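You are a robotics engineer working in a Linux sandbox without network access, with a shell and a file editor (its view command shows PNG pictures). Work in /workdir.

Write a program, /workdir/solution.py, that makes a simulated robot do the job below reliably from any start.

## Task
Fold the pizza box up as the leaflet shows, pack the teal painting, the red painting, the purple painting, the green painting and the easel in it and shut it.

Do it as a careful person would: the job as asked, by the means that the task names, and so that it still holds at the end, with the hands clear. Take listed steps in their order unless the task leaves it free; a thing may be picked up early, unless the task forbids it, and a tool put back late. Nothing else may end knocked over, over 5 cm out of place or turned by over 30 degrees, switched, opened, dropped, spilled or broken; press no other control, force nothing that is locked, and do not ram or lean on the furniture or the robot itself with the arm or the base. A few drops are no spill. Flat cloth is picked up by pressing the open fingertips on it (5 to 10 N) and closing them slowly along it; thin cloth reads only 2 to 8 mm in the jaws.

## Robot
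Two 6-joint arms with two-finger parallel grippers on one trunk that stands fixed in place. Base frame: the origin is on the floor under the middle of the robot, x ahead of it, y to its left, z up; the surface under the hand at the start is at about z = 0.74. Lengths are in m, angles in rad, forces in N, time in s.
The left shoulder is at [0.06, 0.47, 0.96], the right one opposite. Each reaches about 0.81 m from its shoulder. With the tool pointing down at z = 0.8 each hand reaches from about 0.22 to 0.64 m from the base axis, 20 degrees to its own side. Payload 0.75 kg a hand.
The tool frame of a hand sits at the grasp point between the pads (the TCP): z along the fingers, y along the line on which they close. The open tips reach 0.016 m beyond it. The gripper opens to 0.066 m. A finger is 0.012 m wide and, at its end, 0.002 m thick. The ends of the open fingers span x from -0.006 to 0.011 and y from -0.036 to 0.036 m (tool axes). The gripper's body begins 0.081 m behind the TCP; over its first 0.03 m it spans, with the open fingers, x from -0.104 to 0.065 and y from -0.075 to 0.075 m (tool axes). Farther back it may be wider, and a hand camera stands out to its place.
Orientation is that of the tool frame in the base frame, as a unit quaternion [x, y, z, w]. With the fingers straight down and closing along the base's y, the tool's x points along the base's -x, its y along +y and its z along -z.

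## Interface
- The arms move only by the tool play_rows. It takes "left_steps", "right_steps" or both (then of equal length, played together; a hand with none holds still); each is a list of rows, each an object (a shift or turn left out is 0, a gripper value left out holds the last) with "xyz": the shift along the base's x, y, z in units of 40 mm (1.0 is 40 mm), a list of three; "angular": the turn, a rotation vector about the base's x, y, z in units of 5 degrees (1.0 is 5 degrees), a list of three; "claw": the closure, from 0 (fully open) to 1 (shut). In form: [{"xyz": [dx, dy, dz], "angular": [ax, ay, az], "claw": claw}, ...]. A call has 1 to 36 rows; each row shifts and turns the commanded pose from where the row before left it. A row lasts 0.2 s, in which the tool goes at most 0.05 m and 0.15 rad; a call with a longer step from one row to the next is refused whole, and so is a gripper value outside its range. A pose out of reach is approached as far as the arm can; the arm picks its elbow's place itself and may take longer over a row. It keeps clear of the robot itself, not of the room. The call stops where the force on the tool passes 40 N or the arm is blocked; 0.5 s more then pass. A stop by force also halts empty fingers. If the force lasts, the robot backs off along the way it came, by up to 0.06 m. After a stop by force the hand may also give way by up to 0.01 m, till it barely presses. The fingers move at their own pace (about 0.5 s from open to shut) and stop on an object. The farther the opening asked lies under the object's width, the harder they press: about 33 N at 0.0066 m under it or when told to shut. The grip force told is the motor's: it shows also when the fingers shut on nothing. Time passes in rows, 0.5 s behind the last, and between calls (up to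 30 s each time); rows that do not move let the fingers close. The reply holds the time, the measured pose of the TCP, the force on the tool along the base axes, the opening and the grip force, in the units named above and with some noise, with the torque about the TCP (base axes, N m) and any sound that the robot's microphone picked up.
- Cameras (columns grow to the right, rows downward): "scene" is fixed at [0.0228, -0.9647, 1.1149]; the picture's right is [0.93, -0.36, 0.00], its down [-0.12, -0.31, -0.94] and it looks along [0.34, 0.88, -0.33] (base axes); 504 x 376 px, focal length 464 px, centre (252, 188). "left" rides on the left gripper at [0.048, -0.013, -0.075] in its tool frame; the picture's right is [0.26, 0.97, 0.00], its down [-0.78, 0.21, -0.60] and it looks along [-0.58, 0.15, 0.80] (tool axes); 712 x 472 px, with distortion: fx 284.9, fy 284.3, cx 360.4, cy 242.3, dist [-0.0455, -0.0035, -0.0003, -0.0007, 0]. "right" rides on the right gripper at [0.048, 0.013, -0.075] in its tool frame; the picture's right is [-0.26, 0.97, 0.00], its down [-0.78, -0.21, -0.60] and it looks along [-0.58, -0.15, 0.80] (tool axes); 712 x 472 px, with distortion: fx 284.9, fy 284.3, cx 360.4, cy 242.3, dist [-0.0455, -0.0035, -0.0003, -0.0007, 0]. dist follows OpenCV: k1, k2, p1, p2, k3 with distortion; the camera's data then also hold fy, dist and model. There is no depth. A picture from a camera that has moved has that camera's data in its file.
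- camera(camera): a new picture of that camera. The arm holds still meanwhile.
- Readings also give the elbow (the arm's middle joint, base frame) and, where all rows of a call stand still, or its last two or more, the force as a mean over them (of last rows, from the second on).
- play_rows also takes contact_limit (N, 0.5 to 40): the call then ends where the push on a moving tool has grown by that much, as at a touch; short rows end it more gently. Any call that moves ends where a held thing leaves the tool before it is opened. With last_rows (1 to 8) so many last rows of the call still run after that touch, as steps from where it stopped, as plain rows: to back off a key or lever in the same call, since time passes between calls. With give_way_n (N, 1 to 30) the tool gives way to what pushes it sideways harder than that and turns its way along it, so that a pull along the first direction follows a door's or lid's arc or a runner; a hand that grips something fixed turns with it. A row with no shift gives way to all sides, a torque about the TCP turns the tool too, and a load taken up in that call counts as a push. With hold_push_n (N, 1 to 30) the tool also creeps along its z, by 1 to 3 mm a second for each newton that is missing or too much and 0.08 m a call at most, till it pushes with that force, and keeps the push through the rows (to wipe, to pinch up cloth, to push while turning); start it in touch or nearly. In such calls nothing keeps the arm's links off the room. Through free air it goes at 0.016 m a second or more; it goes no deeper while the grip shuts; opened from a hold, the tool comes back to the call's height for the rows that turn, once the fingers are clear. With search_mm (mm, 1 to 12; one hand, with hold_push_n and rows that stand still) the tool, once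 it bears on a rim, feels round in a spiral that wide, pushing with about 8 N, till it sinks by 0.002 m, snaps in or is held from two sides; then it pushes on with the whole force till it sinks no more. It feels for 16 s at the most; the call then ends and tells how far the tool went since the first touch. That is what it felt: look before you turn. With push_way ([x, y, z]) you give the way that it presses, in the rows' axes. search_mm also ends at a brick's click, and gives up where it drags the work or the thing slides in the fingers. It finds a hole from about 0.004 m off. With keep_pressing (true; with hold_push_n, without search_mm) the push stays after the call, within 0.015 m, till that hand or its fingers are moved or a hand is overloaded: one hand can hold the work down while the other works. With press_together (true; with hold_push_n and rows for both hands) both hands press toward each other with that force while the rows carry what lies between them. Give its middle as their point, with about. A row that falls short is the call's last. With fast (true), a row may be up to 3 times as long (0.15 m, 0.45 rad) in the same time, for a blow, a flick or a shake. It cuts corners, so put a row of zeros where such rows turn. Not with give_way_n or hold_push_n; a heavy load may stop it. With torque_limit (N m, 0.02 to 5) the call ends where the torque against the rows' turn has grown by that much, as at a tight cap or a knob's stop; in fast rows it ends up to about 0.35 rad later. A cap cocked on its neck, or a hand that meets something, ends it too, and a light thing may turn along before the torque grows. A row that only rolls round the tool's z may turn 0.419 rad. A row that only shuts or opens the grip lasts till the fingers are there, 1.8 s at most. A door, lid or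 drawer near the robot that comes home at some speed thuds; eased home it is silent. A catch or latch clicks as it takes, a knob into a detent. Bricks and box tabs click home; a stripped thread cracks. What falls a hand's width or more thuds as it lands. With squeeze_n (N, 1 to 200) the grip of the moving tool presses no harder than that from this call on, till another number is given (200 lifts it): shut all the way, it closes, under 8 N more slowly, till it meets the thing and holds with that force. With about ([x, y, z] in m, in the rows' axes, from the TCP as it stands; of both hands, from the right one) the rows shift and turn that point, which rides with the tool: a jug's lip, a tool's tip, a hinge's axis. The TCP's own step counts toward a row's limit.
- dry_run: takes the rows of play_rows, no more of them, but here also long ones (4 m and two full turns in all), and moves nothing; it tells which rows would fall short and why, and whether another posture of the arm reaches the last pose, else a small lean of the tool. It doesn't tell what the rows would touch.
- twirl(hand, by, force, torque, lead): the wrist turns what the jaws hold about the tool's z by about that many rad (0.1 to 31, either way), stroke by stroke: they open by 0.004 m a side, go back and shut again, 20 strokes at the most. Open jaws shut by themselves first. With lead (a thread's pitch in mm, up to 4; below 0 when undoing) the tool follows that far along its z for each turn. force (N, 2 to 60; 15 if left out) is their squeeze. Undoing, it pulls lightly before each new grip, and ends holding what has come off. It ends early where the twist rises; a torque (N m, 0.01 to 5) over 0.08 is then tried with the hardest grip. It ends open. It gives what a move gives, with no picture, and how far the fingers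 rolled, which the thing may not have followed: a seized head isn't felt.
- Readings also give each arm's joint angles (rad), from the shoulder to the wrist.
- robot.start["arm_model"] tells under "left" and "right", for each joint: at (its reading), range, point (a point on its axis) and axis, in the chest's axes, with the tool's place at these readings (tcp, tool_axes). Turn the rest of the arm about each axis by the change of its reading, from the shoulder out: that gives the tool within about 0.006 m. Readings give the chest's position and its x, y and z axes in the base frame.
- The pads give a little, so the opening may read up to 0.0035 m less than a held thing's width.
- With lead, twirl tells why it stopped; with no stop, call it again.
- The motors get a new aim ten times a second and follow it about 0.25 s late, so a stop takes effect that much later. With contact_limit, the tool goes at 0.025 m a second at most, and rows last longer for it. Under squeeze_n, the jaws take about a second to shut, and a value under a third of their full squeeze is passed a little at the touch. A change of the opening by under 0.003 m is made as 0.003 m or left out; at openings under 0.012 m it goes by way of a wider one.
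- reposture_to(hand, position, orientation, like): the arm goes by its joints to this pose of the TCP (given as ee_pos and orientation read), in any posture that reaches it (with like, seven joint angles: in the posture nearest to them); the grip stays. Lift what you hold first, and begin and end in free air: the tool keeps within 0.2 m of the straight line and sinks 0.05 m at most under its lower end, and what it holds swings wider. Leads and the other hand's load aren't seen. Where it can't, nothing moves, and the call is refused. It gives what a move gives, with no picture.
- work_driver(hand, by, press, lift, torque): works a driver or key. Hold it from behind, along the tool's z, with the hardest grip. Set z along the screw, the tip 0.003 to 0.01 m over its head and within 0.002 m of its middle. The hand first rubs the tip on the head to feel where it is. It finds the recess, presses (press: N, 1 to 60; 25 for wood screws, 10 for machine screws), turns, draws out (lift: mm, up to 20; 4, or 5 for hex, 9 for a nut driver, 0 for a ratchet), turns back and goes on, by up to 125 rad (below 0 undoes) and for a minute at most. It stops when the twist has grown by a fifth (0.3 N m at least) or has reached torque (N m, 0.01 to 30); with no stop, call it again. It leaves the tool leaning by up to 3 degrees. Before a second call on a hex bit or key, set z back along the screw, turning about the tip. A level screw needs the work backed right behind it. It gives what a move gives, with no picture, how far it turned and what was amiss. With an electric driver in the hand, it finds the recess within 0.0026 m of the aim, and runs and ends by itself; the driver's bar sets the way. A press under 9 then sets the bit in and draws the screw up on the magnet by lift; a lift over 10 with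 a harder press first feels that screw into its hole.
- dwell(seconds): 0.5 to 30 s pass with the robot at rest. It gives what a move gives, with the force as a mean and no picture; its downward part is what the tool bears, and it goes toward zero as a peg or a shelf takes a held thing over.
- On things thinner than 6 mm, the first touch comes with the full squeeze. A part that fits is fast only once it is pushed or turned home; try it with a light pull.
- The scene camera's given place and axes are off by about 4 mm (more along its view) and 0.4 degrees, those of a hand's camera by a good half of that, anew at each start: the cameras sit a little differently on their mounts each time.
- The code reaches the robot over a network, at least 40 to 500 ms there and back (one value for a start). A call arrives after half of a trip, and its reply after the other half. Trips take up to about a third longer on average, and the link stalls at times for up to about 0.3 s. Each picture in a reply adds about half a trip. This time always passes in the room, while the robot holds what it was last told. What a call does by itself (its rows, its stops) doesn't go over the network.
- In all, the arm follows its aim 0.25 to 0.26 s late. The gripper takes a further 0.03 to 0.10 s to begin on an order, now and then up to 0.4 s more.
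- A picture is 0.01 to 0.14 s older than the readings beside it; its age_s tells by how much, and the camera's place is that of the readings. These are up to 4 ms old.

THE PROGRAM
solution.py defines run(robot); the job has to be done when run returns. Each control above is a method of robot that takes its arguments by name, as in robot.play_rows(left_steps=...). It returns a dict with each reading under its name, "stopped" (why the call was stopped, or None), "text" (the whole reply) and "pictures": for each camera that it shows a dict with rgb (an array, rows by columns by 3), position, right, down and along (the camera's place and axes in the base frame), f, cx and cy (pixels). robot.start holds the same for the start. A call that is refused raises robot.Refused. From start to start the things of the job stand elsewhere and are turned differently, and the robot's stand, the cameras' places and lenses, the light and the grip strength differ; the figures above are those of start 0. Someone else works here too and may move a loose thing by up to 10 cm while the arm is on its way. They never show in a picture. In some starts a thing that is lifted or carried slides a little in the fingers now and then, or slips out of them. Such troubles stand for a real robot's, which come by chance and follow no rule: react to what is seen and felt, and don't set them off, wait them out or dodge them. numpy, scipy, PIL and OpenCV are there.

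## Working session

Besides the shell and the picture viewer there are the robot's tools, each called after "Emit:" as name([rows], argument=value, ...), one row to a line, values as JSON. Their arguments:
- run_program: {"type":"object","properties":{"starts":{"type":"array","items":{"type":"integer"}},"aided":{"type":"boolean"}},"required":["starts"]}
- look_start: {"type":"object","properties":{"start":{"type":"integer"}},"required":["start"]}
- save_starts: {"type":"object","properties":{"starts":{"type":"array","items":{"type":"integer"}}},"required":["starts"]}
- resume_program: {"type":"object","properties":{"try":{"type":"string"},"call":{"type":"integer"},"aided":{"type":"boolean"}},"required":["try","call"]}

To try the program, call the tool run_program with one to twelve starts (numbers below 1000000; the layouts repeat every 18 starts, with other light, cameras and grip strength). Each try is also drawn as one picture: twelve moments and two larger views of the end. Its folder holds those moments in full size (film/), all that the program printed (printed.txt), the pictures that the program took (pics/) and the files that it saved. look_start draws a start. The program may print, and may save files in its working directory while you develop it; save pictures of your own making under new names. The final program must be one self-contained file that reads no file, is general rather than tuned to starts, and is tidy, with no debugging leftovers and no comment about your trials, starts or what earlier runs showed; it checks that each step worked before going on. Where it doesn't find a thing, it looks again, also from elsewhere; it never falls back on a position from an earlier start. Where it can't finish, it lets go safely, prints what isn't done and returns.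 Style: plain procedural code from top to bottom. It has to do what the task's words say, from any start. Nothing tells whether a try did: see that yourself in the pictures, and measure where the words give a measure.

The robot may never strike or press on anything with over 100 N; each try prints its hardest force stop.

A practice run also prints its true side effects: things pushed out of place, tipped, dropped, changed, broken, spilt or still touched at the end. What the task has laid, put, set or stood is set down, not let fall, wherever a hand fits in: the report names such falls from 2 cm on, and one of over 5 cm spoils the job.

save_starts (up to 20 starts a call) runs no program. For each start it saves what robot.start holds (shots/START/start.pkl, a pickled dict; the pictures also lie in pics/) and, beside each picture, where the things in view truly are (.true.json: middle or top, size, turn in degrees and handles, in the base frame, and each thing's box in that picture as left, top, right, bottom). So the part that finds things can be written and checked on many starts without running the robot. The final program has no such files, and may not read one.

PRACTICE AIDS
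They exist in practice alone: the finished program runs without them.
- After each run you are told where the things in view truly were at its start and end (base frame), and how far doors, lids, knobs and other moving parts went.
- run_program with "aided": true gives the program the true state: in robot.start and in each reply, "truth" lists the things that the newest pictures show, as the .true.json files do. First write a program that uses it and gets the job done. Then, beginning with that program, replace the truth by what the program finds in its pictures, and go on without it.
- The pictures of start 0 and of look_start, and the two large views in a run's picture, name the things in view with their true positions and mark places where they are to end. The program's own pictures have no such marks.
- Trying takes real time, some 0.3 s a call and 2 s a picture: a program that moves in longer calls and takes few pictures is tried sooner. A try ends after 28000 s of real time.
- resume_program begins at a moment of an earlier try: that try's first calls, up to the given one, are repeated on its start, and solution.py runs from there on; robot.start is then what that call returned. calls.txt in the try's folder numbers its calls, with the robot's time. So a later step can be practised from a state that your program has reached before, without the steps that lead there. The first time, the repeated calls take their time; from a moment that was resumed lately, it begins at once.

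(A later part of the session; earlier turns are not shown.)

Emit:
run_program(starts=[20,21,22,29,30,33,35,50,43,51,37,42], aided=true)

```text
start 20: the program ran to its end; ended at 2463 s after 998 calls; force stops 2, the hardest at 44 N; side effects: none; picture: runs/106_start20/film.png
truly, at the start (base frame, m): pizza box middle [0.424, -0.177, 0.741], turned 158.0 degrees; teal painting middle [0.66, 0.115, 0.757], turned 84.0 degrees; pizza box inside top [0.423, -0.178, 0.743], turned 158.0 degrees; red painting middle [0.669, 0.204, 0.757], turned 85.0 degrees; purple painting middle [0.566, 0.124, 0.757], turned 83.0 degrees; green painting middle [0.575, 0.213, 0.757], turned 86.0 degrees; easel middle [0.476, 0.178, 0.758], turned 84.0 degrees; pizza box right side middle [0.312, -0.131, 0.741], turned to 0.0 degrees (shut 90.0, open 0.0); pizza box right front ear middle [0.357, -0.022, 0.741], turned to -0.0 degrees (shut 90.0, open 0.0); pizza box front wall middle [0.468, -0.07, 0.741], turned to -0.0 degrees (shut 90.0, open 0.0); pizza box wall top middle [0.478, -0.044, 0.741], turned to -0.0 degrees (shut 90.0, open 0.0); pizza box right back ear middle [0.268, -0.238, 0.741], turned to 0.0 degrees (shut 90.0, open 0.0); pizza box inner wall middle [0.488, -0.02, 0.741], turned to 0.0 degrees (shut 90.0, open 0.0); pizza box back wall middle [0.379, -0.284, 0.741], turned to -0.0 degrees (shut 90.0, open 0.0); pizza box left side middle [0.535, -0.223, 0.741], turned to 0.0 degrees (shut 90.0, open 0.0); pizza box left front ear middle [0.58, -0.114, 0.741], turned to -0.0 degrees (shut 90.0, open 0.0)
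truly, at the end (base frame, m): pizza box inside top [0.351, -0.166, 0.743], turned -177.0 degrees; red painting middle [0.353, -0.198, 0.751], turned 93.0 degrees; purple painting middle [0.297, -0.199, 0.751], turned 3.0 degrees; easel middle [0.385, -0.13, 0.752], turned -87.0 degrees; pizza box back wall middle [0.356, -0.256, 0.766], turned to 87.5 degrees (shut 90.0, open 0.0); pizza box right back ear middle [0.286, -0.256, 0.766], turned to 89.4 degrees (shut 90.0, open 0.0); pizza box left back ear middle [0.425, -0.249, 0.766], turned to 89.4 degrees (shut 90.0, open 0.0); pizza box lid middle [0.351, -0.171, 0.786], turned to 94.6 degrees (shut 90.0, open 0.0); pizza box right side middle [0.255, -0.169, 0.766], turned to 89.6 degrees (shut 90.0, open 0.0); pizza box left lid wing middle [0.444, -0.164, 0.767], turned to 87.8 degrees (shut 90.0, open 0.0); pizza box left side middle [0.448, -0.159, 0.766], turned to 89.6 degrees (shut 90.0, open 0.0); pizza box wall top middle [0.346, -0.076, 0.789], turned to 90.9 degrees (shut 90.0, open 0.0); pizza box lid flap middle [0.347, -0.084, 0.763], turned to 85.1 degrees (shut 90.0, open 0.0); pizza box inner wall middle [0.346, -0.079, 0.766], turned to 88.3 degrees (shut 90.0, open 0.0); pizza box front wall middle [0.346, -0.072, 0.766], turned to 89.4 degrees (shut 90.0, open 0.0); mini painting board middle [0.57, 0.169, 0.744], turned 84.0 degrees
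truly, parts that move: pizza box right side turns from 90 (shut) to 0 (open) degrees: 0 at the start, 0 to 152.1 on the way, 89.6 at the end; pizza box right front ear turns from 90 (shut) to 0 (open) degrees: -0 at the start, -49.1 to 145.6 on the way, 89.6 at the end; pizza box front wall turns from 90 (shut) to 0 (open) degrees: -0 at the start, -1.7 to 91.2 on the way, 89.4 at the end; pizza box wall top turns from 90 (shut) to 0 (open) degrees: -0 at the start, -0.1 to 97.9 on the way, 90.9 at the end; pizza box right back ear turns from 90 (shut) to 0 (open) degrees: 0 at the start, -49.1 to 144.6 on the way, 89.4 at the end; pizza box inner wall turns from 90 (shut) to 0 (open) degrees: 0 at the start, 0 to 110.1 on the way, 88.3 at the end; pizza box back wall turns from 90 (shut) to 0 (open) degrees: -0 at the start, -0.5 to 90.5 on the way, 87.5 at the end; pizza box left side turns from 90 (shut) to 0 (open) degrees: 0 at the start, 0 to 148.9 on the way, 89.6 at the end
CHECKPOINT back call 712 t 1813 354 -181 y2 t0 | be83,83 w88,93,71 L28,17
CHECKPOINT packed call 930 t 2252 354 -181 y2 t0 | be83,83 w88,93,71 L28,17
CHECKPOINT end call 998 t 2462 351 -164 y3 t0 | be89,89 w88,91,85 L88,95

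start 21: the program did not end by itself; ended at 2158 s after 828 calls; force stops 0; side effects: none; picture: runs/106_start21/film.png
truly, at the start (base frame, m): pizza box middle [0.347, -0.229, 0.741], turned -154.0 degrees; teal painting middle [0.485, 0.259, 0.757], turned 174.0 degrees; pizza box inside top [0.348, -0.231, 0.743], turned -154.0 degrees; red painting middle [0.396, 0.269, 0.757], turned 175.0 degrees; purple painting middle [0.476, 0.165, 0.757], turned 173.0 degrees; green painting middle [0.386, 0.174, 0.757], turned 176.0 degrees; easel middle [0.421, 0.075, 0.758], turned 174.0 degrees; mini painting board middle [0.431, 0.17, 0.744], turned 174.0 degrees; pizza box front wall middle [0.297, -0.125, 0.741], turned to -0.0 degrees (shut 90.0, open 0.0); pizza box wall top middle [0.285, -0.1, 0.741], turned to -0.0 degrees (shut 90.0, open 0.0); pizza box inner wall middle [0.274, -0.076, 0.741], turned to 0.0 degrees (shut 90.0, open 0.0); pizza box left front ear middle [0.405, -0.071, 0.741], turned to -0.0 degrees (shut 90.0, open 0.0); pizza box right front ear middle [0.188, -0.175, 0.741], turned to -0.0 degrees (shut 90.0, open 0.0); pizza box left side middle [0.456, -0.177, 0.741], turned to 0.0 degrees (shut 90.0, open 0.0); pizza box right side middle [0.238, -0.281, 0.741], turned to 0.0 degrees (shut 90.0, open 0.0); pizza box back wall middle [0.397, -0.333, 0.741], turned to -0.0 degrees (shut 90.0, open 0.0)
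truly, at the end (base frame, m): pizza box middle [0.352, -0.186, 0.741], turned -180.0 degrees; teal painting middle [0.41, -0.219, 0.751], turned 92.0 degrees; pizza box inside top [0.352, -0.187, 0.743], turned -180.0 degrees; red painting middle [0.355, -0.22, 0.751], turned 90.0 degrees; purple painting middle [0.295, -0.221, 0.751], turned 90.0 degrees; green painting middle [0.303, -0.155, 0.751], turned -179.0 degrees; easel middle [0.388, -0.153, 0.752], turned 91.0 degrees; pizza box wall top middle [0.352, -0.097, 0.789], turned to 91.5 degrees (shut 90.0, open 0.0); pizza box right side middle [0.256, -0.186, 0.766], turned to 89.3 degrees (shut 90.0, open 0.0); pizza box inner wall middle [0.352, -0.101, 0.766], turned to 87.6 degrees (shut 90.0, open 0.0); pizza box front wall middle [0.352, -0.094, 0.766], turned to 89.4 degrees (shut 90.0, open 0.0); pizza box right front ear middle [0.284, -0.098, 0.766], turned to 89.6 degrees (shut 90.0, open 0.0); pizza box right back ear middle [0.283, -0.277, 0.766], turned to 84.0 degrees (shut 90.0, open 0.0); pizza box left side middle [0.449, -0.185, 0.766], turned to 89.3 degrees (shut 90.0, open 0.0); pizza box right lid wing middle [0.264, -0.371, 0.842], turned to 95.8 degrees (shut 90.0, open 0.0); pizza box left back ear middle [0.423, -0.276, 0.766], turned to 84.0 degrees (shut 90.0, open 0.0)
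truly, parts that move: pizza box front wall turns from 90 (shut) to 0 (open) degrees: -0 at the start, -1.7 to 92 on the way, 89.4 at the end; pizza box wall top turns from 90 (shut) to 0 (open) degrees: -0 at the start, -0.1 to 94.1 on the way, 91.5 at the end; pizza box inner wall turns from 90 (shut) to 0 (open) degrees: 0 at the start, 0 to 100.9 on the way, 87.6 at the end; pizza box left front ear turns from 90 (shut) to 0 (open) degrees: -0 at the start, -18.5 to 145.1 on the way, 89.6 at the end; pizza box right front ear turns from 90 (shut) to 0 (open) degrees: -0 at the start, -27.9 to 145.5 on the way, 89.6 at the end; pizza box left side turns from 90 (shut) to 0 (open) degrees: 0 at the start, 0 to 142.9 on the way, 89.3 at the end; pizza box right side turns from 90 (shut) to 0 (open) degrees: 0 at the start, 0 to 146.7 on the way, 89.3 at the end; pizza box back wall turns from 90 (shut) to 0 (open) degrees: -0 at the start, -0.2 to 32.3 on the way, 32 at the end
CHECKPOINT back call 640 t 1754 352 -186 y0 t0 | be84,84 w94,96,68 L32,11

start 22: the program ran to its end; ended at 2344 s after 980 calls; force stops 0; side effects: none; picture: runs/106_start22/film.png
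truly, at the start (base frame, m): pizza box middle [0.32, -0.2, 0.741], turned -155.0 degrees; teal painting middle [0.336, 0.345, 0.757], turned -113.0 degrees; pizza box inside top [0.321, -0.201, 0.743], turned -155.0 degrees; red painting middle [0.302, 0.262, 0.757], turned -112.0 degrees; purple painting middle [0.424, 0.308, 0.757], turned -114.0 degrees; green painting middle [0.389, 0.225, 0.757], turned -111.0 degrees; easel middle [0.494, 0.23, 0.758], turned -113.0 degrees; mini painting board middle [0.407, 0.267, 0.744], turned -113.0 degrees; pizza box left front ear middle [0.38, -0.042, 0.741], turned to -0.0 degrees (shut 90.0, open 0.0); pizza box front wall middle [0.271, -0.095, 0.741], turned to -0.0 degrees (shut 90.0, open 0.0); pizza box wall top middle [0.26, -0.07, 0.741], turned to -0.0 degrees (shut 90.0, open 0.0); pizza box inner wall middle [0.248, -0.046, 0.741], turned to 0.0 degrees (shut 90.0, open 0.0); pizza box left side middle [0.429, -0.149, 0.741], turned to 0.0 degrees (shut 90.0, open 0.0); pizza box left back ear middle [0.478, -0.253, 0.741], turned to 0.0 degrees (shut 90.0, open 0.0); pizza box right side middle [0.211, -0.251, 0.741], turned to 0.0 degrees (shut 90.0, open 0.0); pizza box back wall middle [0.369, -0.305, 0.741], turned to -0.0 degrees (shut 90.0, open 0.0)
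truly, at the end (base frame, m): teal painting middle [0.404, -0.201, 0.751], turned -179.0 degrees; red painting middle [0.347, -0.2, 0.751], turned 180.0 degrees; purple painting middle [0.287, -0.203, 0.751], turned -180.0 degrees; green painting middle [0.295, -0.137, 0.751], turned -179.0 degrees; easel middle [0.376, -0.135, 0.752], turned -89.0 degrees; pizza box lid flap middle [0.345, -0.279, 0.956], turned to 76.5 degrees (shut 90.0, open 0.0); pizza box lid middle [0.345, -0.294, 0.864], turned to 38.6 degrees (shut 90.0, open 0.0); pizza box right lid wing middle [0.255, -0.277, 0.868], turned to 95.6 degrees (shut 90.0, open 0.0); pizza box left lid wing middle [0.435, -0.275, 0.868], turned to 95.7 degrees (shut 90.0, open 0.0); pizza box back wall middle [0.345, -0.275, 0.76], turned to 49.0 degrees (shut 90.0, open 0.0); pizza box right back ear middle [0.275, -0.258, 0.766], turned to 86.2 degrees (shut 90.0, open 0.0); pizza box left back ear middle [0.414, -0.257, 0.766], turned to 86.2 degrees (shut 90.0, open 0.0); mini painting board middle [0.407, 0.267, 0.744], turned -113.0 degrees; pizza box right side middle [0.247, -0.168, 0.766], turned to 89.2 degrees (shut 90.0, open 0.0); pizza box left side middle [0.441, -0.166, 0.766], turned to 89.2 degrees (shut 90.0, open 0.0); pizza box wall top middle [0.343, -0.079, 0.79], turned to 90.3 degrees (shut 90.0, open 0.0)
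truly, parts that move: pizza box left front ear turns from 90 (shut) to 0 (open) degrees: -0 at the start, -25.9 to 144.9 on the way, 89.6 at the end; pizza box front wall turns from 90 (shut) to 0 (open) degrees: -0 at the start, -1.5 to 92.7 on the way, 89.4 at the end; pizza box wall top turns from 90 (shut) to 0 (open) degrees: -0 at the start, -0.2 to 96.8 on the way, 90.3 at the end; pizza box inner wall turns from 90 (shut) to 0 (open) degrees: 0 at the start, -1.5 to 110.1 on the way, 88.8 at the end; pizza box left side turns from 90 (shut) to 0 (open) degrees: 0 at the start, 0 to 145.6 on the way, 89.2 at the end; pizza box left back ear turns from 90 (shut) to 0 (open) degrees: 0 at the start, -25.9 to 144 on the way, 86.2 at the end; pizza box right side turns from 90 (shut) to 0 (open) degrees: 0 at the start, 0 to 145.8 on the way, 89.2 at the end; pizza box back wall turns from 90 (shut) to 0 (open) degrees: -0 at the start, -0.7 to 90.5 on the way, 49 at the end
CHECKPOINT back call 756 t 1854 347 -180 y1 t0 | be84,84 w96,96,76 L34,8
CHECKPOINT packed call 948 t 2245 347 -180 y1 t0 | be84,84 w96,96,76 L34,8
CHECKPOINT end call 980 t 2344 344 -167 y1 t0 | be86,86 w96,96,76 L49,39

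start 29: the program ran to its end; ended at 2073 s after 866 calls; force stops 0; side effects: none; picture: runs/106_start29/film.png
truly, at the start (base frame, m): pizza box middle [0.449, -0.374, 0.741], turned -179.0 degrees; teal painting middle [0.337, 0.09, 0.757], turned -61.0 degrees; pizza box inside top [0.449, -0.376, 0.743], turned -179.0 degrees; red painting middle [0.381, 0.011, 0.757], turned -60.0 degrees; purple painting middle [0.419, 0.137, 0.757], turned -62.0 degrees; green painting middle [0.464, 0.058, 0.757], turned -58.0 degrees; easel middle [0.524, 0.144, 0.758], turned -61.0 degrees; mini painting board middle [0.442, 0.097, 0.744], turned -61.0 degrees; pizza box right front ear middle [0.327, -0.259, 0.741], turned to -0.0 degrees (shut 90.0, open 0.0); pizza box wall top middle [0.447, -0.231, 0.741], turned to -0.0 degrees (shut 90.0, open 0.0); pizza box front wall middle [0.447, -0.259, 0.741], turned to -0.0 degrees (shut 90.0, open 0.0); pizza box inner wall middle [0.446, -0.204, 0.741], turned to 0.0 degrees (shut 90.0, open 0.0); pizza box right side middle [0.328, -0.376, 0.741], turned to 0.0 degrees (shut 90.0, open 0.0); pizza box left front ear middle [0.568, -0.255, 0.741], turned to -0.0 degrees (shut 90.0, open 0.0); pizza box right back ear middle [0.33, -0.492, 0.741], turned to 0.0 degrees (shut 90.0, open 0.0); pizza box left side middle [0.57, -0.373, 0.741], turned to 0.0 degrees (shut 90.0, open 0.0)
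truly, at the end (base frame, m): pizza box inside top [0.357, -0.175, 0.743], turned -178.0 degrees; easel middle [0.392, -0.139, 0.752], turned -87.0 degrees; pizza box back wall middle [0.361, -0.266, 0.766], turned to 87.5 degrees (shut 90.0, open 0.0); pizza box right back ear middle [0.291, -0.265, 0.766], turned to 89.5 degrees (shut 90.0, open 0.0); pizza box lid middle [0.358, -0.181, 0.786], turned to 94.6 degrees (shut 90.0, open 0.0); pizza box right side middle [0.261, -0.177, 0.766], turned to 89.6 degrees (shut 90.0, open 0.0); pizza box left lid wing middle [0.448, -0.175, 0.767], turned to 93.8 degrees (shut 90.0, open 0.0); pizza box left side middle [0.454, -0.17, 0.766], turned to 89.6 degrees (shut 90.0, open 0.0); pizza box wall top middle [0.354, -0.085, 0.789], turned to 91.8 degrees (shut 90.0, open 0.0); pizza box lid flap middle [0.354, -0.093, 0.763], turned to 85.1 degrees (shut 90.0, open 0.0); pizza box inner wall middle [0.354, -0.089, 0.766], turned to 87.3 degrees (shut 90.0, open 0.0); pizza box front wall middle [0.354, -0.082, 0.766], turned to 89.4 degrees (shut 90.0, open 0.0); box leaflet middle [0.718, -0.305, 0.873], turned -87.0 degrees; mini painting board middle [0.442, 0.097, 0.744], turned -61.0 degrees
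truly, parts that move: pizza box right front ear turns from 90 (shut) to 0 (open) degrees: -0 at the start, -27.8 to 145.6 on the way, 89.6 at the end; pizza box wall top turns from 90 (shut) to 0 (open) degrees: -0 at the start, -0.1 to 98 on the way, 91.8 at the end; pizza box front wall turns from 90 (shut) to 0 (open) degrees: -0 at the start, -1.7 to 90.9 on the way, 89.4 at the end; pizza box inner wall turns from 90 (shut) to 0 (open) degrees: 0 at the start, 0 to 110 on the way, 87.3 at the end; pizza box right side turns from 90 (shut) to 0 (open) degrees: 0 at the start, 0 to 148.3 on the way, 89.6 at the end; pizza box left front ear turns from 90 (shut) to 0 (open) degrees: -0 at the start, -57 to 144.6 on the way, 89.6 at the end; pizza box right back ear turns from 90 (shut) to 0 (open) degrees: 0 at the start, -28.2 to 145.7 on the way, 89.5 at the end; pizza box left side turns from 90 (shut) to 0 (open) degrees: 0 at the start, 0 to 154.8 on the way, 89.6 at the end
CHECKPOINT back call 674 t 1710 358 -181 y2 t0 | be84,85 w94,95,66 L35,7
CHECKPOINT packed call 827 t 1965 358 -181 y2 t0 | be84,85 w94,95,66 L35,7
CHECKPOINT end call 866 t 2073 357 -174 y2 t0 | be90,90 w94,94,85 L88,95

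start 30: the program ran to its end; ended at 2685 s after 1029 calls; force stops 1, the hardest at 40 N; side effects: none; picture: runs/106_start30/film.png
truly, at the start (base frame, m): pizza box middle [0.324, -0.139, 0.741], turned -152.0 degrees; teal painting middle [0.312, 0.22, 0.757], turned -14.0 degrees; pizza box inside top [0.325, -0.14, 0.743], turned -152.0 degrees; red painting middle [0.4, 0.198, 0.757], turned -13.0 degrees; purple painting middle [0.336, 0.312, 0.757], turned -15.0 degrees; green painting middle [0.423, 0.291, 0.757], turned -12.0 degrees; easel middle [0.402, 0.394, 0.758], turned -14.0 degrees; mini painting board middle [0.379, 0.302, 0.744], turned -14.0 degrees; pizza box left front ear middle [0.374, 0.022, 0.741], turned to -0.0 degrees (shut 90.0, open 0.0); pizza box front wall middle [0.269, -0.037, 0.741], turned to -0.0 degrees (shut 90.0, open 0.0); pizza box left side middle [0.43, -0.082, 0.741], turned to 0.0 degrees (shut 90.0, open 0.0); pizza box wall top middle [0.256, -0.013, 0.741], turned to -0.0 degrees (shut 90.0, open 0.0); pizza box inner wall middle [0.243, 0.011, 0.741], turned to 0.0 degrees (shut 90.0, open 0.0); pizza box left back ear middle [0.485, -0.183, 0.741], turned to 0.0 degrees (shut 90.0, open 0.0); pizza box back wall middle [0.379, -0.241, 0.741], turned to -0.0 degrees (shut 90.0, open 0.0); pizza box right front ear middle [0.162, -0.093, 0.741], turned to -0.0 degrees (shut 90.0, open 0.0)
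truly, at the end (base frame, m): pizza box inside top [0.352, -0.179, 0.743], turned -179.0 degrees; easel middle [0.387, -0.145, 0.752], turned -89.0 degrees; pizza box back wall middle [0.353, -0.27, 0.766], turned to 87.5 degrees (shut 90.0, open 0.0); pizza box right back ear middle [0.284, -0.267, 0.766], turned to 89.5 degrees (shut 90.0, open 0.0); mini painting board middle [0.379, 0.301, 0.744], turned -14.0 degrees; pizza box lid middle [0.352, -0.184, 0.786], turned to 94.6 degrees (shut 90.0, open 0.0); pizza box right lid wing middle [0.262, -0.184, 0.767], turned to 96.1 degrees (shut 90.0, open 0.0); pizza box right side middle [0.255, -0.179, 0.766], turned to 89.6 degrees (shut 90.0, open 0.0); pizza box left lid wing middle [0.442, -0.18, 0.767], turned to 94.4 degrees (shut 90.0, open 0.0); pizza box left side middle [0.448, -0.176, 0.766], turned to 89.6 degrees (shut 90.0, open 0.0); pizza box wall top middle [0.35, -0.089, 0.789], turned to 90.6 degrees (shut 90.0, open 0.0); pizza box lid flap middle [0.35, -0.097, 0.763], turned to 85.1 degrees (shut 90.0, open 0.0); pizza box inner wall middle [0.35, -0.093, 0.766], turned to 88.5 degrees (shut 90.0, open 0.0); pizza box front wall middle [0.35, -0.086, 0.766], turned to 89.4 degrees (shut 90.0, open 0.0)
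truly, parts that move: pizza box left front ear turns from 90 (shut) to 0 (open) degrees: -0 at the start, -31.7 to 144.6 on the way, 89.6 at the end; pizza box front wall turns from 90 (shut) to 0 (open) degrees: -0 at the start, -1.5 to 91.1 on the way, 89.4 at the end; pizza box left side turns from 90 (shut) to 0 (open) degrees: 0 at the start, 0 to 147.7 on the way, 89.6 at the end; pizza box wall top turns from 90 (shut) to 0 (open) degrees: -0 at the start, -0.1 to 98 on the way, 90.6 at the end; pizza box inner wall turns from 90 (shut) to 0 (open) degrees: 0 at the start, 0 to 103.6 on the way, 88.5 at the end; pizza box left back ear turns from 90 (shut) to 0 (open) degrees: 0 at the start, -31.7 to 145.5 on the way, 89.5 at the end; pizza box back wall turns from 90 (shut) to 0 (open) degrees: -0 at the start, -0.2 to 90.5 on the way, 87.5 at the end; pizza box right front ear turns from 90 (shut) to 0 (open) degrees: -0 at the start, -64 to 146 on the way, 89.6 at the end
CHECKPOINT back call 781 t 2084 351 -182 y0 t0 | be84,84 w95,97,75 L34,10
CHECKPOINT packed call 994 t 2568 351 -181 y0 t0 | be84,84 w95,97,75 L34,10
CHECKPOINT end call 1029 t 2684 352 -177 y1 t0 | be90,90 w94,96,85 L88,95

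start 33: the program ran to its end; ended at 1800 s after 685 calls; force stops 1, the hardest at 40 N; side effects: none; picture: runs/106_start33/film.png
truly, at the start (base frame, m): pizza box middle [0.469, -0.201, 0.741], turned 164.0 degrees; teal painting middle [0.504, 0.084, 0.757], turned 8.0 degrees; pizza box inside top [0.469, -0.202, 0.743], turned 164.0 degrees; red painting middle [0.593, 0.097, 0.757], turned 9.0 degrees; purple painting middle [0.49, 0.179, 0.757], turned 7.0 degrees; green painting middle [0.58, 0.191, 0.757], turned 10.0 degrees; easel middle [0.521, 0.279, 0.758], turned 8.0 degrees; pizza box right side middle [0.353, -0.167, 0.741], turned to 0.0 degrees (shut 90.0, open 0.0); pizza box right front ear middle [0.386, -0.054, 0.741], turned to -0.0 degrees (shut 90.0, open 0.0); pizza box right back ear middle [0.322, -0.278, 0.741], turned to 0.0 degrees (shut 90.0, open 0.0); mini painting board middle [0.535, 0.185, 0.744], turned 8.0 degrees; pizza box front wall middle [0.501, -0.089, 0.741], turned to -0.0 degrees (shut 90.0, open 0.0); pizza box wall top middle [0.508, -0.063, 0.741], turned to -0.0 degrees (shut 90.0, open 0.0); pizza box inner wall middle [0.516, -0.037, 0.741], turned to 0.0 degrees (shut 90.0, open 0.0); pizza box back wall middle [0.437, -0.312, 0.741], turned to -0.0 degrees (shut 90.0, open 0.0); pizza box right lid wing middle [0.299, -0.391, 0.741], turned to 0.0 degrees (shut 90.0, open 0.0)
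truly, at the end (base frame, m): pizza box middle [0.368, -0.176, 0.741], turned -174.0 degrees; teal painting middle [0.504, 0.084, 0.757], turned 8.0 degrees; pizza box inside top [0.368, -0.177, 0.743], turned -174.0 degrees; red painting middle [0.593, 0.097, 0.757], turned 9.0 degrees; purple painting middle [0.49, 0.179, 0.757], turned 7.0 degrees; green painting middle [0.58, 0.191, 0.757], turned 10.0 degrees; easel middle [0.521, 0.279, 0.758], turned 8.0 degrees; pizza box lid flap middle [0.401, -0.465, 0.844], turned to 68.1 degrees (shut 90.0, open 0.0); pizza box lid middle [0.392, -0.39, 0.784], turned to 24.4 degrees (shut 90.0, open 0.0); pizza box right lid wing middle [0.302, -0.395, 0.802], turned to 96.6 degrees (shut 90.0, open 0.0); pizza box left lid wing middle [0.481, -0.375, 0.802], turned to 96.6 degrees (shut 90.0, open 0.0); pizza box back wall middle [0.381, -0.291, 0.743], turned to 3.2 degrees (shut 90.0, open 0.0); pizza box right back ear middle [0.309, -0.274, 0.766], turned to 83.1 degrees (shut 90.0, open 0.0); pizza box left back ear middle [0.448, -0.259, 0.766], turned to 82.0 degrees (shut 90.0, open 0.0); pizza box right side middle [0.272, -0.186, 0.766], turned to 89.3 degrees (shut 90.0, open 0.0); pizza box left side middle [0.464, -0.165, 0.766], turned to 89.4 degrees (shut 90.0, open 0.0)
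truly, parts that move: pizza box right side turns from 90 (shut) to 0 (open) degrees: 0 at the start, 0 to 143.4 on the way, 89.3 at the end; pizza box right front ear turns from 90 (shut) to 0 (open) degrees: -0 at the start, -19.8 to 146.4 on the way, 89.6 at the end; pizza box right back ear turns from 90 (shut) to 0 (open) degrees: 0 at the start, -19.8 to 145.3 on the way, 83.1 at the end; pizza box front wall turns from 90 (shut) to 0 (open) degrees: -0 at the start, -3.1 to 92.5 on the way, 89.4 at the end; pizza box wall top turns from 90 (shut) to 0 (open) degrees: -0 at the start, -0.1 to 96.9 on the way, 91.3 at the end; pizza box inner wall turns from 90 (shut) to 0 (open) degrees: 0 at the start, -1 to 110 on the way, 87.8 at the end; pizza box back wall turns from 90 (shut) to 0 (open) degrees: -0 at the start, -0.3 to 8.1 on the way, 3.2 at the end; pizza box right lid wing turns from 90 (shut) to 0 (open) degrees: 0 at the start, 0 to 167.2 on the way, 96.6 at the end
FAILED the lid could not be raised

start 35: the program ran to its end; ended at 2192 s after 923 calls; force stops 1, the hardest at 40 N; side effects: none; picture: runs/106_start35/film.png
truly, at the start (base frame, m): pizza box middle [0.393, -0.223, 0.741], turned 146.0 degrees; teal painting middle [0.323, 0.263, 0.757], turned -88.0 degrees; pizza box inside top [0.392, -0.224, 0.743], turned 146.0 degrees; red painting middle [0.325, 0.173, 0.757], turned -88.0 degrees; purple painting middle [0.418, 0.266, 0.757], turned -90.0 degrees; green painting middle [0.42, 0.176, 0.757], turned -86.0 degrees; easel middle [0.514, 0.224, 0.758], turned -88.0 degrees; pizza box right front ear middle [0.358, -0.058, 0.741], turned to -0.0 degrees (shut 90.0, open 0.0); pizza box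 right side middle [0.293, -0.156, 0.741], turned to 0.0 degrees (shut 90.0, open 0.0); pizza box front wall middle [0.457, -0.126, 0.741], turned to -0.0 degrees (shut 90.0, open 0.0); pizza box wall top middle [0.472, -0.104, 0.741], turned to -0.0 degrees (shut 90.0, open 0.0); pizza box inner wall middle [0.487, -0.081, 0.741], turned to 0.0 degrees (shut 90.0, open 0.0); mini painting board middle [0.419, 0.221, 0.744], turned -88.0 degrees; pizza box right back ear middle [0.229, -0.252, 0.741], turned to 0.0 degrees (shut 90.0, open 0.0); pizza box left front ear middle [0.558, -0.192, 0.741], turned to -0.0 degrees (shut 90.0, open 0.0); pizza box back wall middle [0.329, -0.319, 0.741], turned to -0.0 degrees (shut 90.0, open 0.0)
truly, at the end (base frame, m): pizza box middle [0.341, -0.172, 0.741], turned -179.0 degrees; teal painting middle [0.399, -0.207, 0.751], turned -90.0 degrees; red painting middle [0.341, -0.208, 0.751], turned -90.0 degrees; purple painting middle [0.285, -0.207, 0.751], turned -90.0 degrees; easel middle [0.376, -0.141, 0.752], turned -89.0 degrees; pizza box lid flap middle [0.342, -0.291, 0.959], turned to 66.1 degrees (shut 90.0, open 0.0); pizza box lid middle [0.343, -0.302, 0.864], turned to 37.9 degrees (shut 90.0, open 0.0); pizza box right lid wing middle [0.252, -0.285, 0.868], turned to 96.7 degrees (shut 90.0, open 0.0); pizza box back wall middle [0.342, -0.28, 0.759], turned to 48.0 degrees (shut 90.0, open 0.0); pizza box right back ear middle [0.272, -0.263, 0.766], turned to 86.3 degrees (shut 90.0, open 0.0); pizza box left back ear middle [0.412, -0.261, 0.766], turned to 86.3 degrees (shut 90.0, open 0.0); mini painting board middle [0.419, 0.221, 0.744], turned -88.0 degrees; pizza box right side middle [0.244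, -0.174, 0.766], turned to 89.4 degrees (shut 90.0, open 0.0); pizza box left side middle [0.437, -0.171, 0.766], turned to 89.5 degrees (shut 90.0, open 0.0); pizza box wall top middle [0.339, -0.084, 0.789], turned to 92.3 degrees (shut 90.0, open 0.0); pizza box front wall middle [0.339, -0.08, 0.766], turned to 89.4 degrees (shut 90.0, open 0.0)
truly, parts that move: pizza box right front ear turns from 90 (shut) to 0 (open) degrees: -0 at the start, -31.1 to 145.7 on the way, 89.6 at the end; pizza box right side turns from 90 (shut) to 0 (open) degrees: 0 at the start, 0 to 149.2 on the way, 89.4 at the end; pizza box front wall turns from 90 (shut) to 0 (open) degrees: -0 at the start, -1.9 to 90.8 on the way, 89.4 at the end; pizza box wall top turns from 90 (shut) to 0 (open) degrees: -0 at the start, -0 to 94.5 on the way, 92.3 at the end; pizza box inner wall turns from 90 (shut) to 0 (open) degrees: 0 at the start, 0 to 103.3 on the way, 86.9 at the end; pizza box right back ear turns from 90 (shut) to 0 (open) degrees: 0 at the start, -31.7 to 145.4 on the way, 86.3 at the end; pizza box left front ear turns from 90 (shut) to 0 (open) degrees: -0 at the start, -47.8 to 145.2 on the way, 89.6 at the end; pizza box back wall turns from 90 (shut) to 0 (open) degrees: -0 at the start, -0.4 to 90.5 on the way, 48 at the end
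CHECKPOINT back call 700 t 1731 343 -182 y1 t0 | be84,85 w96,97,66 L34,7
CHECKPOINT packed call 893 t 2099 343 -182 y1 t0 | be84,85 w96,97,66 L34,7
CHECKPOINT end call 923 t 2191 341 -172 y1 t0 | be86,86 w96,97,66 L48,38

start 50: the program ran to its end; ended at 2137 s after 926 calls; force stops 1, the hardest at 40 N; side effects: none; picture: runs/106_start50/film.png
truly, at the start (base frame, m): pizza box middle [0.431, -0.329, 0.741], turned 152.0 degrees; teal painting middle [0.49, 0.216, 0.757], turned -110.0 degrees; pizza box inside top [0.43, -0.33, 0.743], turned 152.0 degrees; red painting middle [0.458, 0.131, 0.757], turned -110.0 degrees; purple painting middle [0.579, 0.182, 0.757], turned -112.0 degrees; green painting middle [0.547, 0.098, 0.757], turned -108.0 degrees; easel middle [0.652, 0.107, 0.758], turned -110.0 degrees; mini painting board middle [0.563, 0.14, 0.744], turned -110.0 degrees; pizza box right front ear middle [0.378, -0.169, 0.741], turned to -0.0 degrees (shut 90.0, open 0.0); pizza box right side middle [0.324, -0.273, 0.741], turned to 0.0 degrees (shut 90.0, open 0.0); pizza box front wall middle [0.484, -0.226, 0.741], turned to -0.0 degrees (shut 90.0, open 0.0); pizza box wall top middle [0.497, -0.202, 0.741], turned to -0.0 degrees (shut 90.0, open 0.0); pizza box inner wall middle [0.51, -0.178, 0.741], turned to 0.0 degrees (shut 90.0, open 0.0); pizza box right back ear middle [0.271, -0.375, 0.741], turned to 0.0 degrees (shut 90.0, open 0.0); pizza box back wall middle [0.377, -0.431, 0.741], turned to -0.0 degrees (shut 90.0, open 0.0); pizza box left front ear middle [0.592, -0.28, 0.741], turned to -0.0 degrees (shut 90.0, open 0.0)
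truly, at the end (base frame, m): pizza box middle [0.334, -0.185, 0.741], turned -179.0 degrees; green painting middle [0.286, -0.156, 0.751], turned -178.0 degrees; easel middle [0.368, -0.154, 0.752], turned -88.0 degrees; pizza box lid flap middle [0.336, -0.294, 0.957], turned to 72.5 degrees (shut 90.0, open 0.0); pizza box lid middle [0.336, -0.31, 0.864], turned to 39.3 degrees (shut 90.0, open 0.0); pizza box right lid wing middle [0.245, -0.293, 0.868], turned to 93.8 degrees (shut 90.0, open 0.0); pizza box back wall middle [0.336, -0.293, 0.76], turned to 49.2 degrees (shut 90.0, open 0.0); pizza box right back ear middle [0.266, -0.276, 0.766], turned to 86.4 degrees (shut 90.0, open 0.0); pizza box right side middle [0.238, -0.187, 0.766], turned to 89.4 degrees (shut 90.0, open 0.0); pizza box inner wall middle [0.333, -0.1, 0.766], turned to 87.2 degrees (shut 90.0, open 0.0)
truly, parts that move: pizza box right front ear turns from 90 (shut) to 0 (open) degrees: -0 at the start, -56.9 to 145.6 on the way, 89.6 at the end; pizza box right side turns from 90 (shut) to 0 (open) degrees: 0 at the start, 0 to 154.8 on the way, 89.4 at the end; pizza box front wall turns from 90 (shut) to 0 (open) degrees: -0 at the start, -2.4 to 91.3 on the way, 89.4 at the end; pizza box wall top turns from 90 (shut) to 0 (open) degrees: -0 at the start, -0.1 to 97 on the way, 92 at the end; pizza box inner wall turns from 90 (shut) to 0 (open) degrees: 0 at the start, 0 to 110.4 on the way, 87.2 at the end; pizza box right back ear turns from 90 (shut) to 0 (open) degrees: 0 at the start, -56.8 to 143.9 on the way, 86.4 at the end; pizza box back wall turns from 90 (shut) to 0 (open) degrees: -0 at the start, -0.6 to 90.5 on the way, 49.2 at the end; pizza box left front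 ear turns from 90 (shut) to 0 (open) degrees: -0 at the start, -23.4 to 142.3 on the way, 89.6 at the end
CHECKPOINT back call 665 t 1621 338 -192 y0 t0 | be84,84 w95,94,72 L34,7
CHECKPOINT packed call 894 t 2043 338 -192 y0 t0 | be84,84 w95,94,72 L34,7
CHECKPOINT end call 926 t 2137 334 -185 y1 t0 | be86,86 w95,94,72 L49,39

start 43: the program ran to its end; ended at 2110 s after 897 calls; force stops 0; side effects: none; picture: runs/106_start43/film.png
truly, at the start (base frame, m): pizza box middle [0.358, -0.257, 0.741], turned 142.0 degrees; teal painting middle [0.32, 0.198, 0.757], turned -109.0 degrees; pizza box inside top [0.357, -0.259, 0.743], turned 142.0 degrees; red painting middle [0.29, 0.113, 0.757], turned -108.0 degrees; purple painting middle [0.41, 0.167, 0.757], turned -110.0 degrees; green painting middle [0.38, 0.082, 0.757], turned -107.0 degrees; easel middle [0.485, 0.093, 0.758], turned -109.0 degrees; mini painting board middle [0.395, 0.124, 0.744], turned -109.0 degrees; pizza box right front ear middle [0.335, -0.09, 0.741], turned to 0.0 degrees (shut 90.0, open 0.0); pizza box right side middle [0.263, -0.183, 0.741], turned to 0.0 degrees (shut 90.0, open 0.0); pizza box front wall middle [0.429, -0.166, 0.741], turned to -0.0 degrees (shut 90.0, open 0.0); pizza box wall top middle [0.446, -0.144, 0.741], turned to -0.0 degrees (shut 90.0, open 0.0); pizza box inner wall middle [0.463, -0.123, 0.741], turned to -0.0 degrees (shut 90.0, open 0.0); pizza box right back ear middle [0.192, -0.274, 0.741], turned to 0.0 degrees (shut 90.0, open 0.0); pizza box back wall middle [0.287, -0.348, 0.741], turned to -0.0 degrees (shut 90.0, open 0.0); pizza box left front ear middle [0.525, -0.239, 0.741], turned to -0.0 degrees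 (shut 90.0, open 0.0)
truly, at the end (base frame, m): pizza box middle [0.333, -0.158, 0.741], turned -179.0 degrees; pizza box inside top [0.333, -0.159, 0.743], turned -179.0 degrees; easel middle [0.37, -0.123, 0.752], turned 91.0 degrees; pizza box back wall middle [0.335, -0.25, 0.766], turned to 87.5 degrees (shut 90.0, open 0.0); pizza box lid middle [0.333, -0.165, 0.786], turned to 94.6 degrees (shut 90.0, open 0.0); pizza box right side middle [0.237, -0.159, 0.766], turned to 89.6 degrees (shut 90.0, open 0.0); pizza box left lid wing middle [0.425, -0.161, 0.767], turned to 90.9 degrees (shut 90.0, open 0.0); pizza box left side middle [0.43, -0.156, 0.766], turned to 89.6 degrees (shut 90.0, open 0.0); mini painting board middle [0.395, 0.124, 0.744], turned -109.0 degrees; pizza box wall top middle [0.332, -0.069, 0.789], turned to 91.9 degrees (shut 90.0, open 0.0); pizza box lid flap middle [0.332, -0.078, 0.763], turned to 85.0 degrees (shut 90.0, open 0.0); pizza box inner wall middle [0.332, -0.073, 0.766], turned to 87.2 degrees (shut 90.0, open 0.0); pizza box front wall middle [0.332, -0.066, 0.766], turned to 89.4 degrees (shut 90.0, open 0.0)
truly, parts that move: pizza box right front ear turns from 90 (shut) to 0 (open) degrees: 0 at the start, -19.1 to 145.4 on the way, 89.6 at the end; pizza box right side turns from 90 (shut) to 0 (open) degrees: 0 at the start, 0 to 144.7 on the way, 89.6 at the end; pizza box front wall turns from 90 (shut) to 0 (open) degrees: -0 at the start, -1.5 to 91.6 on the way, 89.4 at the end; pizza box wall top turns from 90 (shut) to 0 (open) degrees: -0 at the start, -0.1 to 97.5 on the way, 91.9 at the end; pizza box inner wall turns from 90 (shut) to 0 (open) degrees: -0 at the start, -0 to 101.6 on the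 way, 87.2 at the end; pizza box right back ear turns from 90 (shut) to 0 (open) degrees: 0 at the start, -19.4 to 143.3 on the way, 89.5 at the end; pizza box back wall turns from 90 (shut) to 0 (open) degrees: -0 at the start, -0.4 to 90.5 on the way, 87.5 at the end; pizza box left front ear turns from 90 (shut) to 0 (open) degrees: -0 at the start, -62.5 to 141.7 on the way, 89.6 at the end
CHECKPOINT back call 674 t 1639 335 -178 y0 t0 | be84,84 w94,97,74 L34,8
CHECKPOINT packed call 833 t 1924 335 -178 y0 t0 | be84,84 w94,97,74 L34,8
CHECKPOINT end call 897 t 2110 333 -158 y1 t0 | be90,90 w91,93,85 L88,95

start 51: the program ran to its end; ended at 2107 s after 891 calls; force stops 0; side effects: none; picture: runs/106_start51/film.png
truly, at the start (base frame, m): pizza box middle [0.469, -0.2, 0.741], turned 164.0 degrees; teal painting middle [0.504, 0.085, 0.757], turned 8.0 degrees; pizza box inside top [0.469, -0.202, 0.743], turned 164.0 degrees; red painting middle [0.593, 0.098, 0.757], turned 9.0 degrees; purple painting middle [0.49, 0.179, 0.757], turned 7.0 degrees; green painting middle [0.579, 0.192, 0.757], turned 10.0 degrees; easel middle [0.521, 0.279, 0.758], turned 8.0 degrees; pizza box right side middle [0.353, -0.167, 0.741], turned to 0.0 degrees (shut 90.0, open 0.0); pizza box right front ear middle [0.386, -0.054, 0.741], turned to -0.0 degrees (shut 90.0, open 0.0); pizza box right back ear middle [0.322, -0.278, 0.741], turned to 0.0 degrees (shut 90.0, open 0.0); pizza box front wall middle [0.501, -0.089, 0.741], turned to -0.0 degrees (shut 90.0, open 0.0); pizza box wall top middle [0.508, -0.063, 0.741], turned to -0.0 degrees (shut 90.0, open 0.0); pizza box inner wall middle [0.516, -0.037, 0.741], turned to 0.0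 degrees (shut 90.0, open 0.0); pizza box back wall middle [0.437, -0.312, 0.741], turned to -0.0 degrees (shut 90.0, open 0.0); mini painting board middle [0.535, 0.185, 0.744], turned 8.0 degrees; pizza box left side middle [0.585, -0.234, 0.741], turned to 0.0 degrees (shut 90.0, open 0.0)
truly, at the end (base frame, m): pizza box middle [0.36, -0.163, 0.741], turned -178.0 degrees; red painting middle [0.36, -0.198, 0.751], turned 4.0 degrees; purple painting middle [0.304, -0.199, 0.751], turned 4.0 degrees; green painting middle [0.308, -0.133, 0.751], turned 3.0 degrees; easel middle [0.392, -0.129, 0.752], turned -86.0 degrees; pizza box lid flap middle [0.364, -0.277, 0.957], turned to 74.2 degrees (shut 90.0, open 0.0); pizza box lid middle [0.365, -0.291, 0.864], turned to 38.1 degrees (shut 90.0, open 0.0); pizza box right lid wing middle [0.273, -0.276, 0.868], turned to 94.1 degrees (shut 90.0, open 0.0); pizza box back wall middle [0.364, -0.271, 0.76], turned to 48.9 degrees (shut 90.0, open 0.0); pizza box right back ear middle [0.293, -0.256, 0.766], turned to 86.2 degrees (shut 90.0, open 0.0); pizza box left back ear middle [0.433, -0.251, 0.766], turned to 86.2 degrees (shut 90.0, open 0.0); pizza box right side middle [0.263, -0.167, 0.766], turned to 89.2 degrees (shut 90.0, open 0.0); pizza box left side middle [0.457, -0.16, 0.766], turned to 89.2 degrees (shut 90.0, open 0.0); pizza box wall top middle [0.356, -0.075, 0.79], turned to 90.3 degrees (shut 90.0, open 0.0); mini painting board middle [0.535, 0.185, 0.744], turned 8.0 degrees; pizza box front wall middle [0.356, -0.072, 0.766], turned to 89.4 degrees (shut 90.0, open 0.0)
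truly, parts that move: pizza box right side turns from 90 (shut) to 0 (open) degrees: 0 at the start, 0 to 155.9 on the way, 89.2 at the end; pizza box right front ear turns from 90 (shut) to 0 (open) degrees: -0 at the start, -63.1 to 144.9 on the way, 89.6 at the end; pizza box right back ear turns from 90 (shut) to 0 (open) degrees: 0 at the start, -63.1 to 145.2 on the way, 86.2 at the end; pizza box front wall turns from 90 (shut) to 0 (open) degrees: -0 at the start, -0.7 to 90.9 on the way, 89.4 at the end; pizza box wall top turns from 90 (shut) to 0 (open) degrees: -0 at the start, -0.1 to 96.7 on the way, 90.3 at the end; pizza box inner wall turns from 90 (shut) to 0 (open) degrees: 0 at the start, 0 to 99.6 on the way, 88.9 at the end; pizza box back wall turns from 90 (shut) to 0 (open) degrees: -0 at the start, -0.6 to 90.5 on the way, 48.9 at the end; pizza box left side turns from 90 (shut) to 0 (open) degrees: 0 at the start, 0 to 150.5 on the way, 89.2 at the end
CHECKPOINT back call 641 t 1608 362 -178 y2 t0 | be85,85 w94,94,74 L38,-0
CHECKPOINT packed call 857 t 2004 362 -178 y2 t0 | be85,85 w94,94,74 L38,-0
CHECKPOINT end call 891 t 2107 360 -163 y2 t0 | be86,86 w94,94,74 L49,38

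start 37: the program ran to its end; ended at 2367 s after 945 calls; force stops 0; side effects: none; picture: runs/106_start37/film.png
truly, at the start (base frame, m): pizza box middle [0.442, -0.183, 0.741], turned -162.0 degrees; teal painting middle [0.546, 0.261, 0.757], turned 122.0 degrees; pizza box inside top [0.443, -0.185, 0.743], turned -162.0 degrees; red painting middle [0.499, 0.337, 0.757], turned 122.0 degrees; purple painting middle [0.465, 0.211, 0.757], turned 120.0 degrees; green painting middle [0.418, 0.288, 0.757], turned 124.0 degrees; easel middle [0.361, 0.199, 0.758], turned 122.0 degrees; pizza box wall top middle [0.397, -0.047, 0.741], turned to -0.0 degrees (shut 90.0, open 0.0); pizza box inner wall middle [0.389, -0.022, 0.741], turned to 0.0 degrees (shut 90.0, open 0.0); pizza box front wall middle [0.406, -0.073, 0.741], turned to -0.0 degrees (shut 90.0, open 0.0); pizza box right front ear middle [0.291, -0.109, 0.741], turned to -0.0 degrees (shut 90.0, open 0.0); pizza box right side middle [0.327, -0.221, 0.741], turned to 0.0 degrees (shut 90.0, open 0.0); pizza box left front ear middle [0.52, -0.034, 0.741], turned to -0.0 degrees (shut 90.0, open 0.0); mini painting board middle [0.442, 0.249, 0.744], turned 122.0 degrees; pizza box left side middle [0.557, -0.145, 0.741], turned to 0.0 degrees (shut 90.0, open 0.0); pizza box back wall middle [0.478, -0.293, 0.741], turned to -0.0 degrees (shut 90.0, open 0.0)
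truly, at the end (base frame, m): pizza box middle [0.351, -0.184, 0.741], turned -179.0 degrees; teal painting middle [0.374, -0.027, 0.748], turned -88.0 degrees; pizza box inside top [0.351, -0.186, 0.743], turned -179.0 degrees; red painting middle [0.499, 0.337, 0.757], turned 122.0 degrees; purple painting middle [0.465, 0.211, 0.757], turned 120.0 degrees; green painting middle [0.418, 0.288, 0.757], turned 124.0 degrees; easel middle [0.361, 0.199, 0.758], turned 122.0 degrees; pizza box lid flap middle [0.354, -0.456, 0.879], turned to 73.4 degrees (shut 90.0, open 0.0); pizza box right lid wing middle [0.264, -0.383, 0.829], turned to 99.2 degrees (shut 90.0, open 0.0); pizza box lid middle [0.353, -0.39, 0.812], turned to 6.3 degrees (shut 90.0, open 0.0); pizza box left lid wing middle [0.443, -0.381, 0.829], turned to 96.7 degrees (shut 90.0, open 0.0); pizza box right back ear middle [0.282, -0.276, 0.766], turned to 83.3 degrees (shut 90.0, open 0.0); pizza box back wall middle [0.352, -0.297, 0.753], turned to 27.4 degrees (shut 90.0, open 0.0); pizza box left back ear middle [0.422, -0.274, 0.766], turned to 83.5 degrees (shut 90.0, open 0.0); pizza box right side middle [0.254, -0.185, 0.766], turned to 89.4 degrees (shut 90.0, open 0.0); mini painting board middle [0.442, 0.249, 0.744], turned 122.0 degrees
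truly, parts that move: pizza box wall top turns from 90 (shut) to 0 (open) degrees: -0 at the start, -0.1 to 98.1 on the way, 92.2 at the end; pizza box inner wall turns from 90 (shut) to 0 (open) degrees: 0 at the start, 0 to 108.9 on the way, 87 at the end; pizza box front wall turns from 90 (shut) to 0 (open) degrees: -0 at the start, -0.5 to 90.9 on the way, 89.4 at the end; pizza box right front ear turns from 90 (shut) to 0 (open) degrees: -0 at the start, -59.1 to 144.4 on the way, 89.6 at the end; pizza box right side turns from 90 (shut) to 0 (open) degrees: 0 at the start, 0 to 154.7 on the way, 89.4 at the end; pizza box left front ear turns from 90 (shut) to 0 (open) degrees: -0 at the start, -34 to 144.4 on the way, 89.6 at the end; pizza box left side turns from 90 (shut) to 0 (open) degrees: 0 at the start, 0 to 149.9 on the way, 89.4 at the end; pizza box back wall turns from 90 (shut) to 0 (open) degrees: -0 at the start, -0.6 to 34.8 on the way, 27.4 at the end
CHECKPOINT back call 667 t 1743 350 -185 y1 t0 | be85,85 w97,99,74 L35,8
FAILED not found: the teal painting

start 42: the program ran to its end; ended at 2195 s after 882 calls; force stops 1, the hardest at 40 N; side effects: none; picture: runs/106_start42/film.png
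truly, at the start (base frame, m): pizza box middle [0.419, -0.271, 0.741], turned 162.0 degrees; teal painting middle [0.296, 0.081, 0.757], turned -73.0 degrees; pizza box inside top [0.418, -0.273, 0.743], turned 162.0 degrees; red painting middle [0.322, -0.005, 0.757], turned -73.0 degrees; purple painting middle [0.387, 0.108, 0.757], turned -75.0 degrees; green painting middle [0.413, 0.022, 0.757], turned -71.0 degrees; easel middle [0.491, 0.092, 0.758], turned -73.0 degrees; pizza box back wall middle [0.383, -0.381, 0.741], turned to -0.0 degrees (shut 90.0, open 0.0); pizza box left side middle [0.533, -0.309, 0.741], turned to 0.0 degrees (shut 90.0, open 0.0); pizza box left back ear middle [0.497, -0.418, 0.741], turned to 0.0 degrees (shut 90.0, open 0.0); pizza box right side middle [0.304, -0.234, 0.741], turned to 0.0 degrees (shut 90.0, open 0.0); pizza box right back ear middle [0.268, -0.343, 0.741], turned to 0.0 degrees (shut 90.0, open 0.0); pizza box front wall middle [0.455, -0.161, 0.741], turned to -0.0 degrees (shut 90.0, open 0.0); mini painting board middle [0.4, 0.065, 0.744], turned -73.0 degrees; pizza box lid middle [0.348, -0.486, 0.741], turned to 0.0 degrees (shut 90.0, open 0.0); pizza box wall top middle [0.463, -0.135, 0.741], turned to -0.0 degrees (shut 90.0, open 0.0)
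truly, at the end (base frame, m): pizza box inside top [0.348, -0.186, 0.743], turned -178.0 degrees; easel middle [0.382, -0.152, 0.752], turned -88.0 degrees; pizza box back wall middle [0.35, -0.277, 0.766], turned to 87.5 degrees (shut 90.0, open 0.0); pizza box right back ear middle [0.281, -0.275, 0.766], turned to 89.5 degrees (shut 90.0, open 0.0); pizza box lid middle [0.348, -0.191, 0.786], turned to 94.6 degrees (shut 90.0, open 0.0); pizza box right lid wing middle [0.257, -0.191, 0.767], turned to 92.5 degrees (shut 90.0, open 0.0); pizza box right side middle [0.251, -0.187, 0.766], turned to 89.6 degrees (shut 90.0, open 0.0); pizza box left lid wing middle [0.438, -0.186, 0.767], turned to 95.5 degrees (shut 90.0, open 0.0); pizza box left side middle [0.444, -0.181, 0.766], turned to 89.6 degrees (shut 90.0, open 0.0); pizza box wall top middle [0.345, -0.096, 0.789], turned to 90.6 degrees (shut 90.0, open 0.0); pizza box lid flap middle [0.345, -0.104, 0.763], turned to 85.1 degrees (shut 90.0, open 0.0); pizza box inner wall middle [0.345, -0.099, 0.766], turned to 88.6 degrees (shut 90.0, open 0.0); pizza box front wall middle [0.345, -0.092, 0.766], turned to 89.4 degrees (shut 90.0, open 0.0)
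truly, parts that move: pizza box back wall turns from 90 (shut) to 0 (open) degrees: -0 at the start, -0.4 to 90.5 on the way, 87.5 at the end; pizza box left side turns from 90 (shut) to 0 (open) degrees: 0 at the start, 0 to 143.3 on the way, 89.6 at the end; pizza box left back ear turns from 90 (shut) to 0 (open) degrees: 0 at the start, -21 to 145.3 on the way, 89.5 at the end; pizza box right side turns from 90 (shut) to 0 (open) degrees: 0 at the start, 0 to 139.2 on the way, 89.6 at the end; pizza box right back ear turns from 90 (shut) to 0 (open) degrees: 0 at the start, -9.7 to 144.4 on the way, 89.5 at the end; pizza box front wall turns from 90 (shut) to 0 (open) degrees: -0 at the start, -2.1 to 91.9 on the way, 89.4 at the end; pizza box lid turns from 90 (shut) to 0 (open) degrees: 0 at the start, 0 to 94.8 on the way, 94.6 at the end; pizza box wall top turns from 90 (shut) to 0 (open) degrees: -0 at the start, -0.1 to 93.4 on the way, 90.6 at the end
CHECKPOINT back call 700 t 1809 347 -190 y1 t0 | be84,84 w96,93,64 L33,11
CHECKPOINT packed call 844 t 2082 348 -190 y1 t0 | be84,84 w96,93,64 L33,11
CHECKPOINT end call 882 t 2194 348 -184 y2 t0 | be90,90 w96,92,85 L88,95
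```

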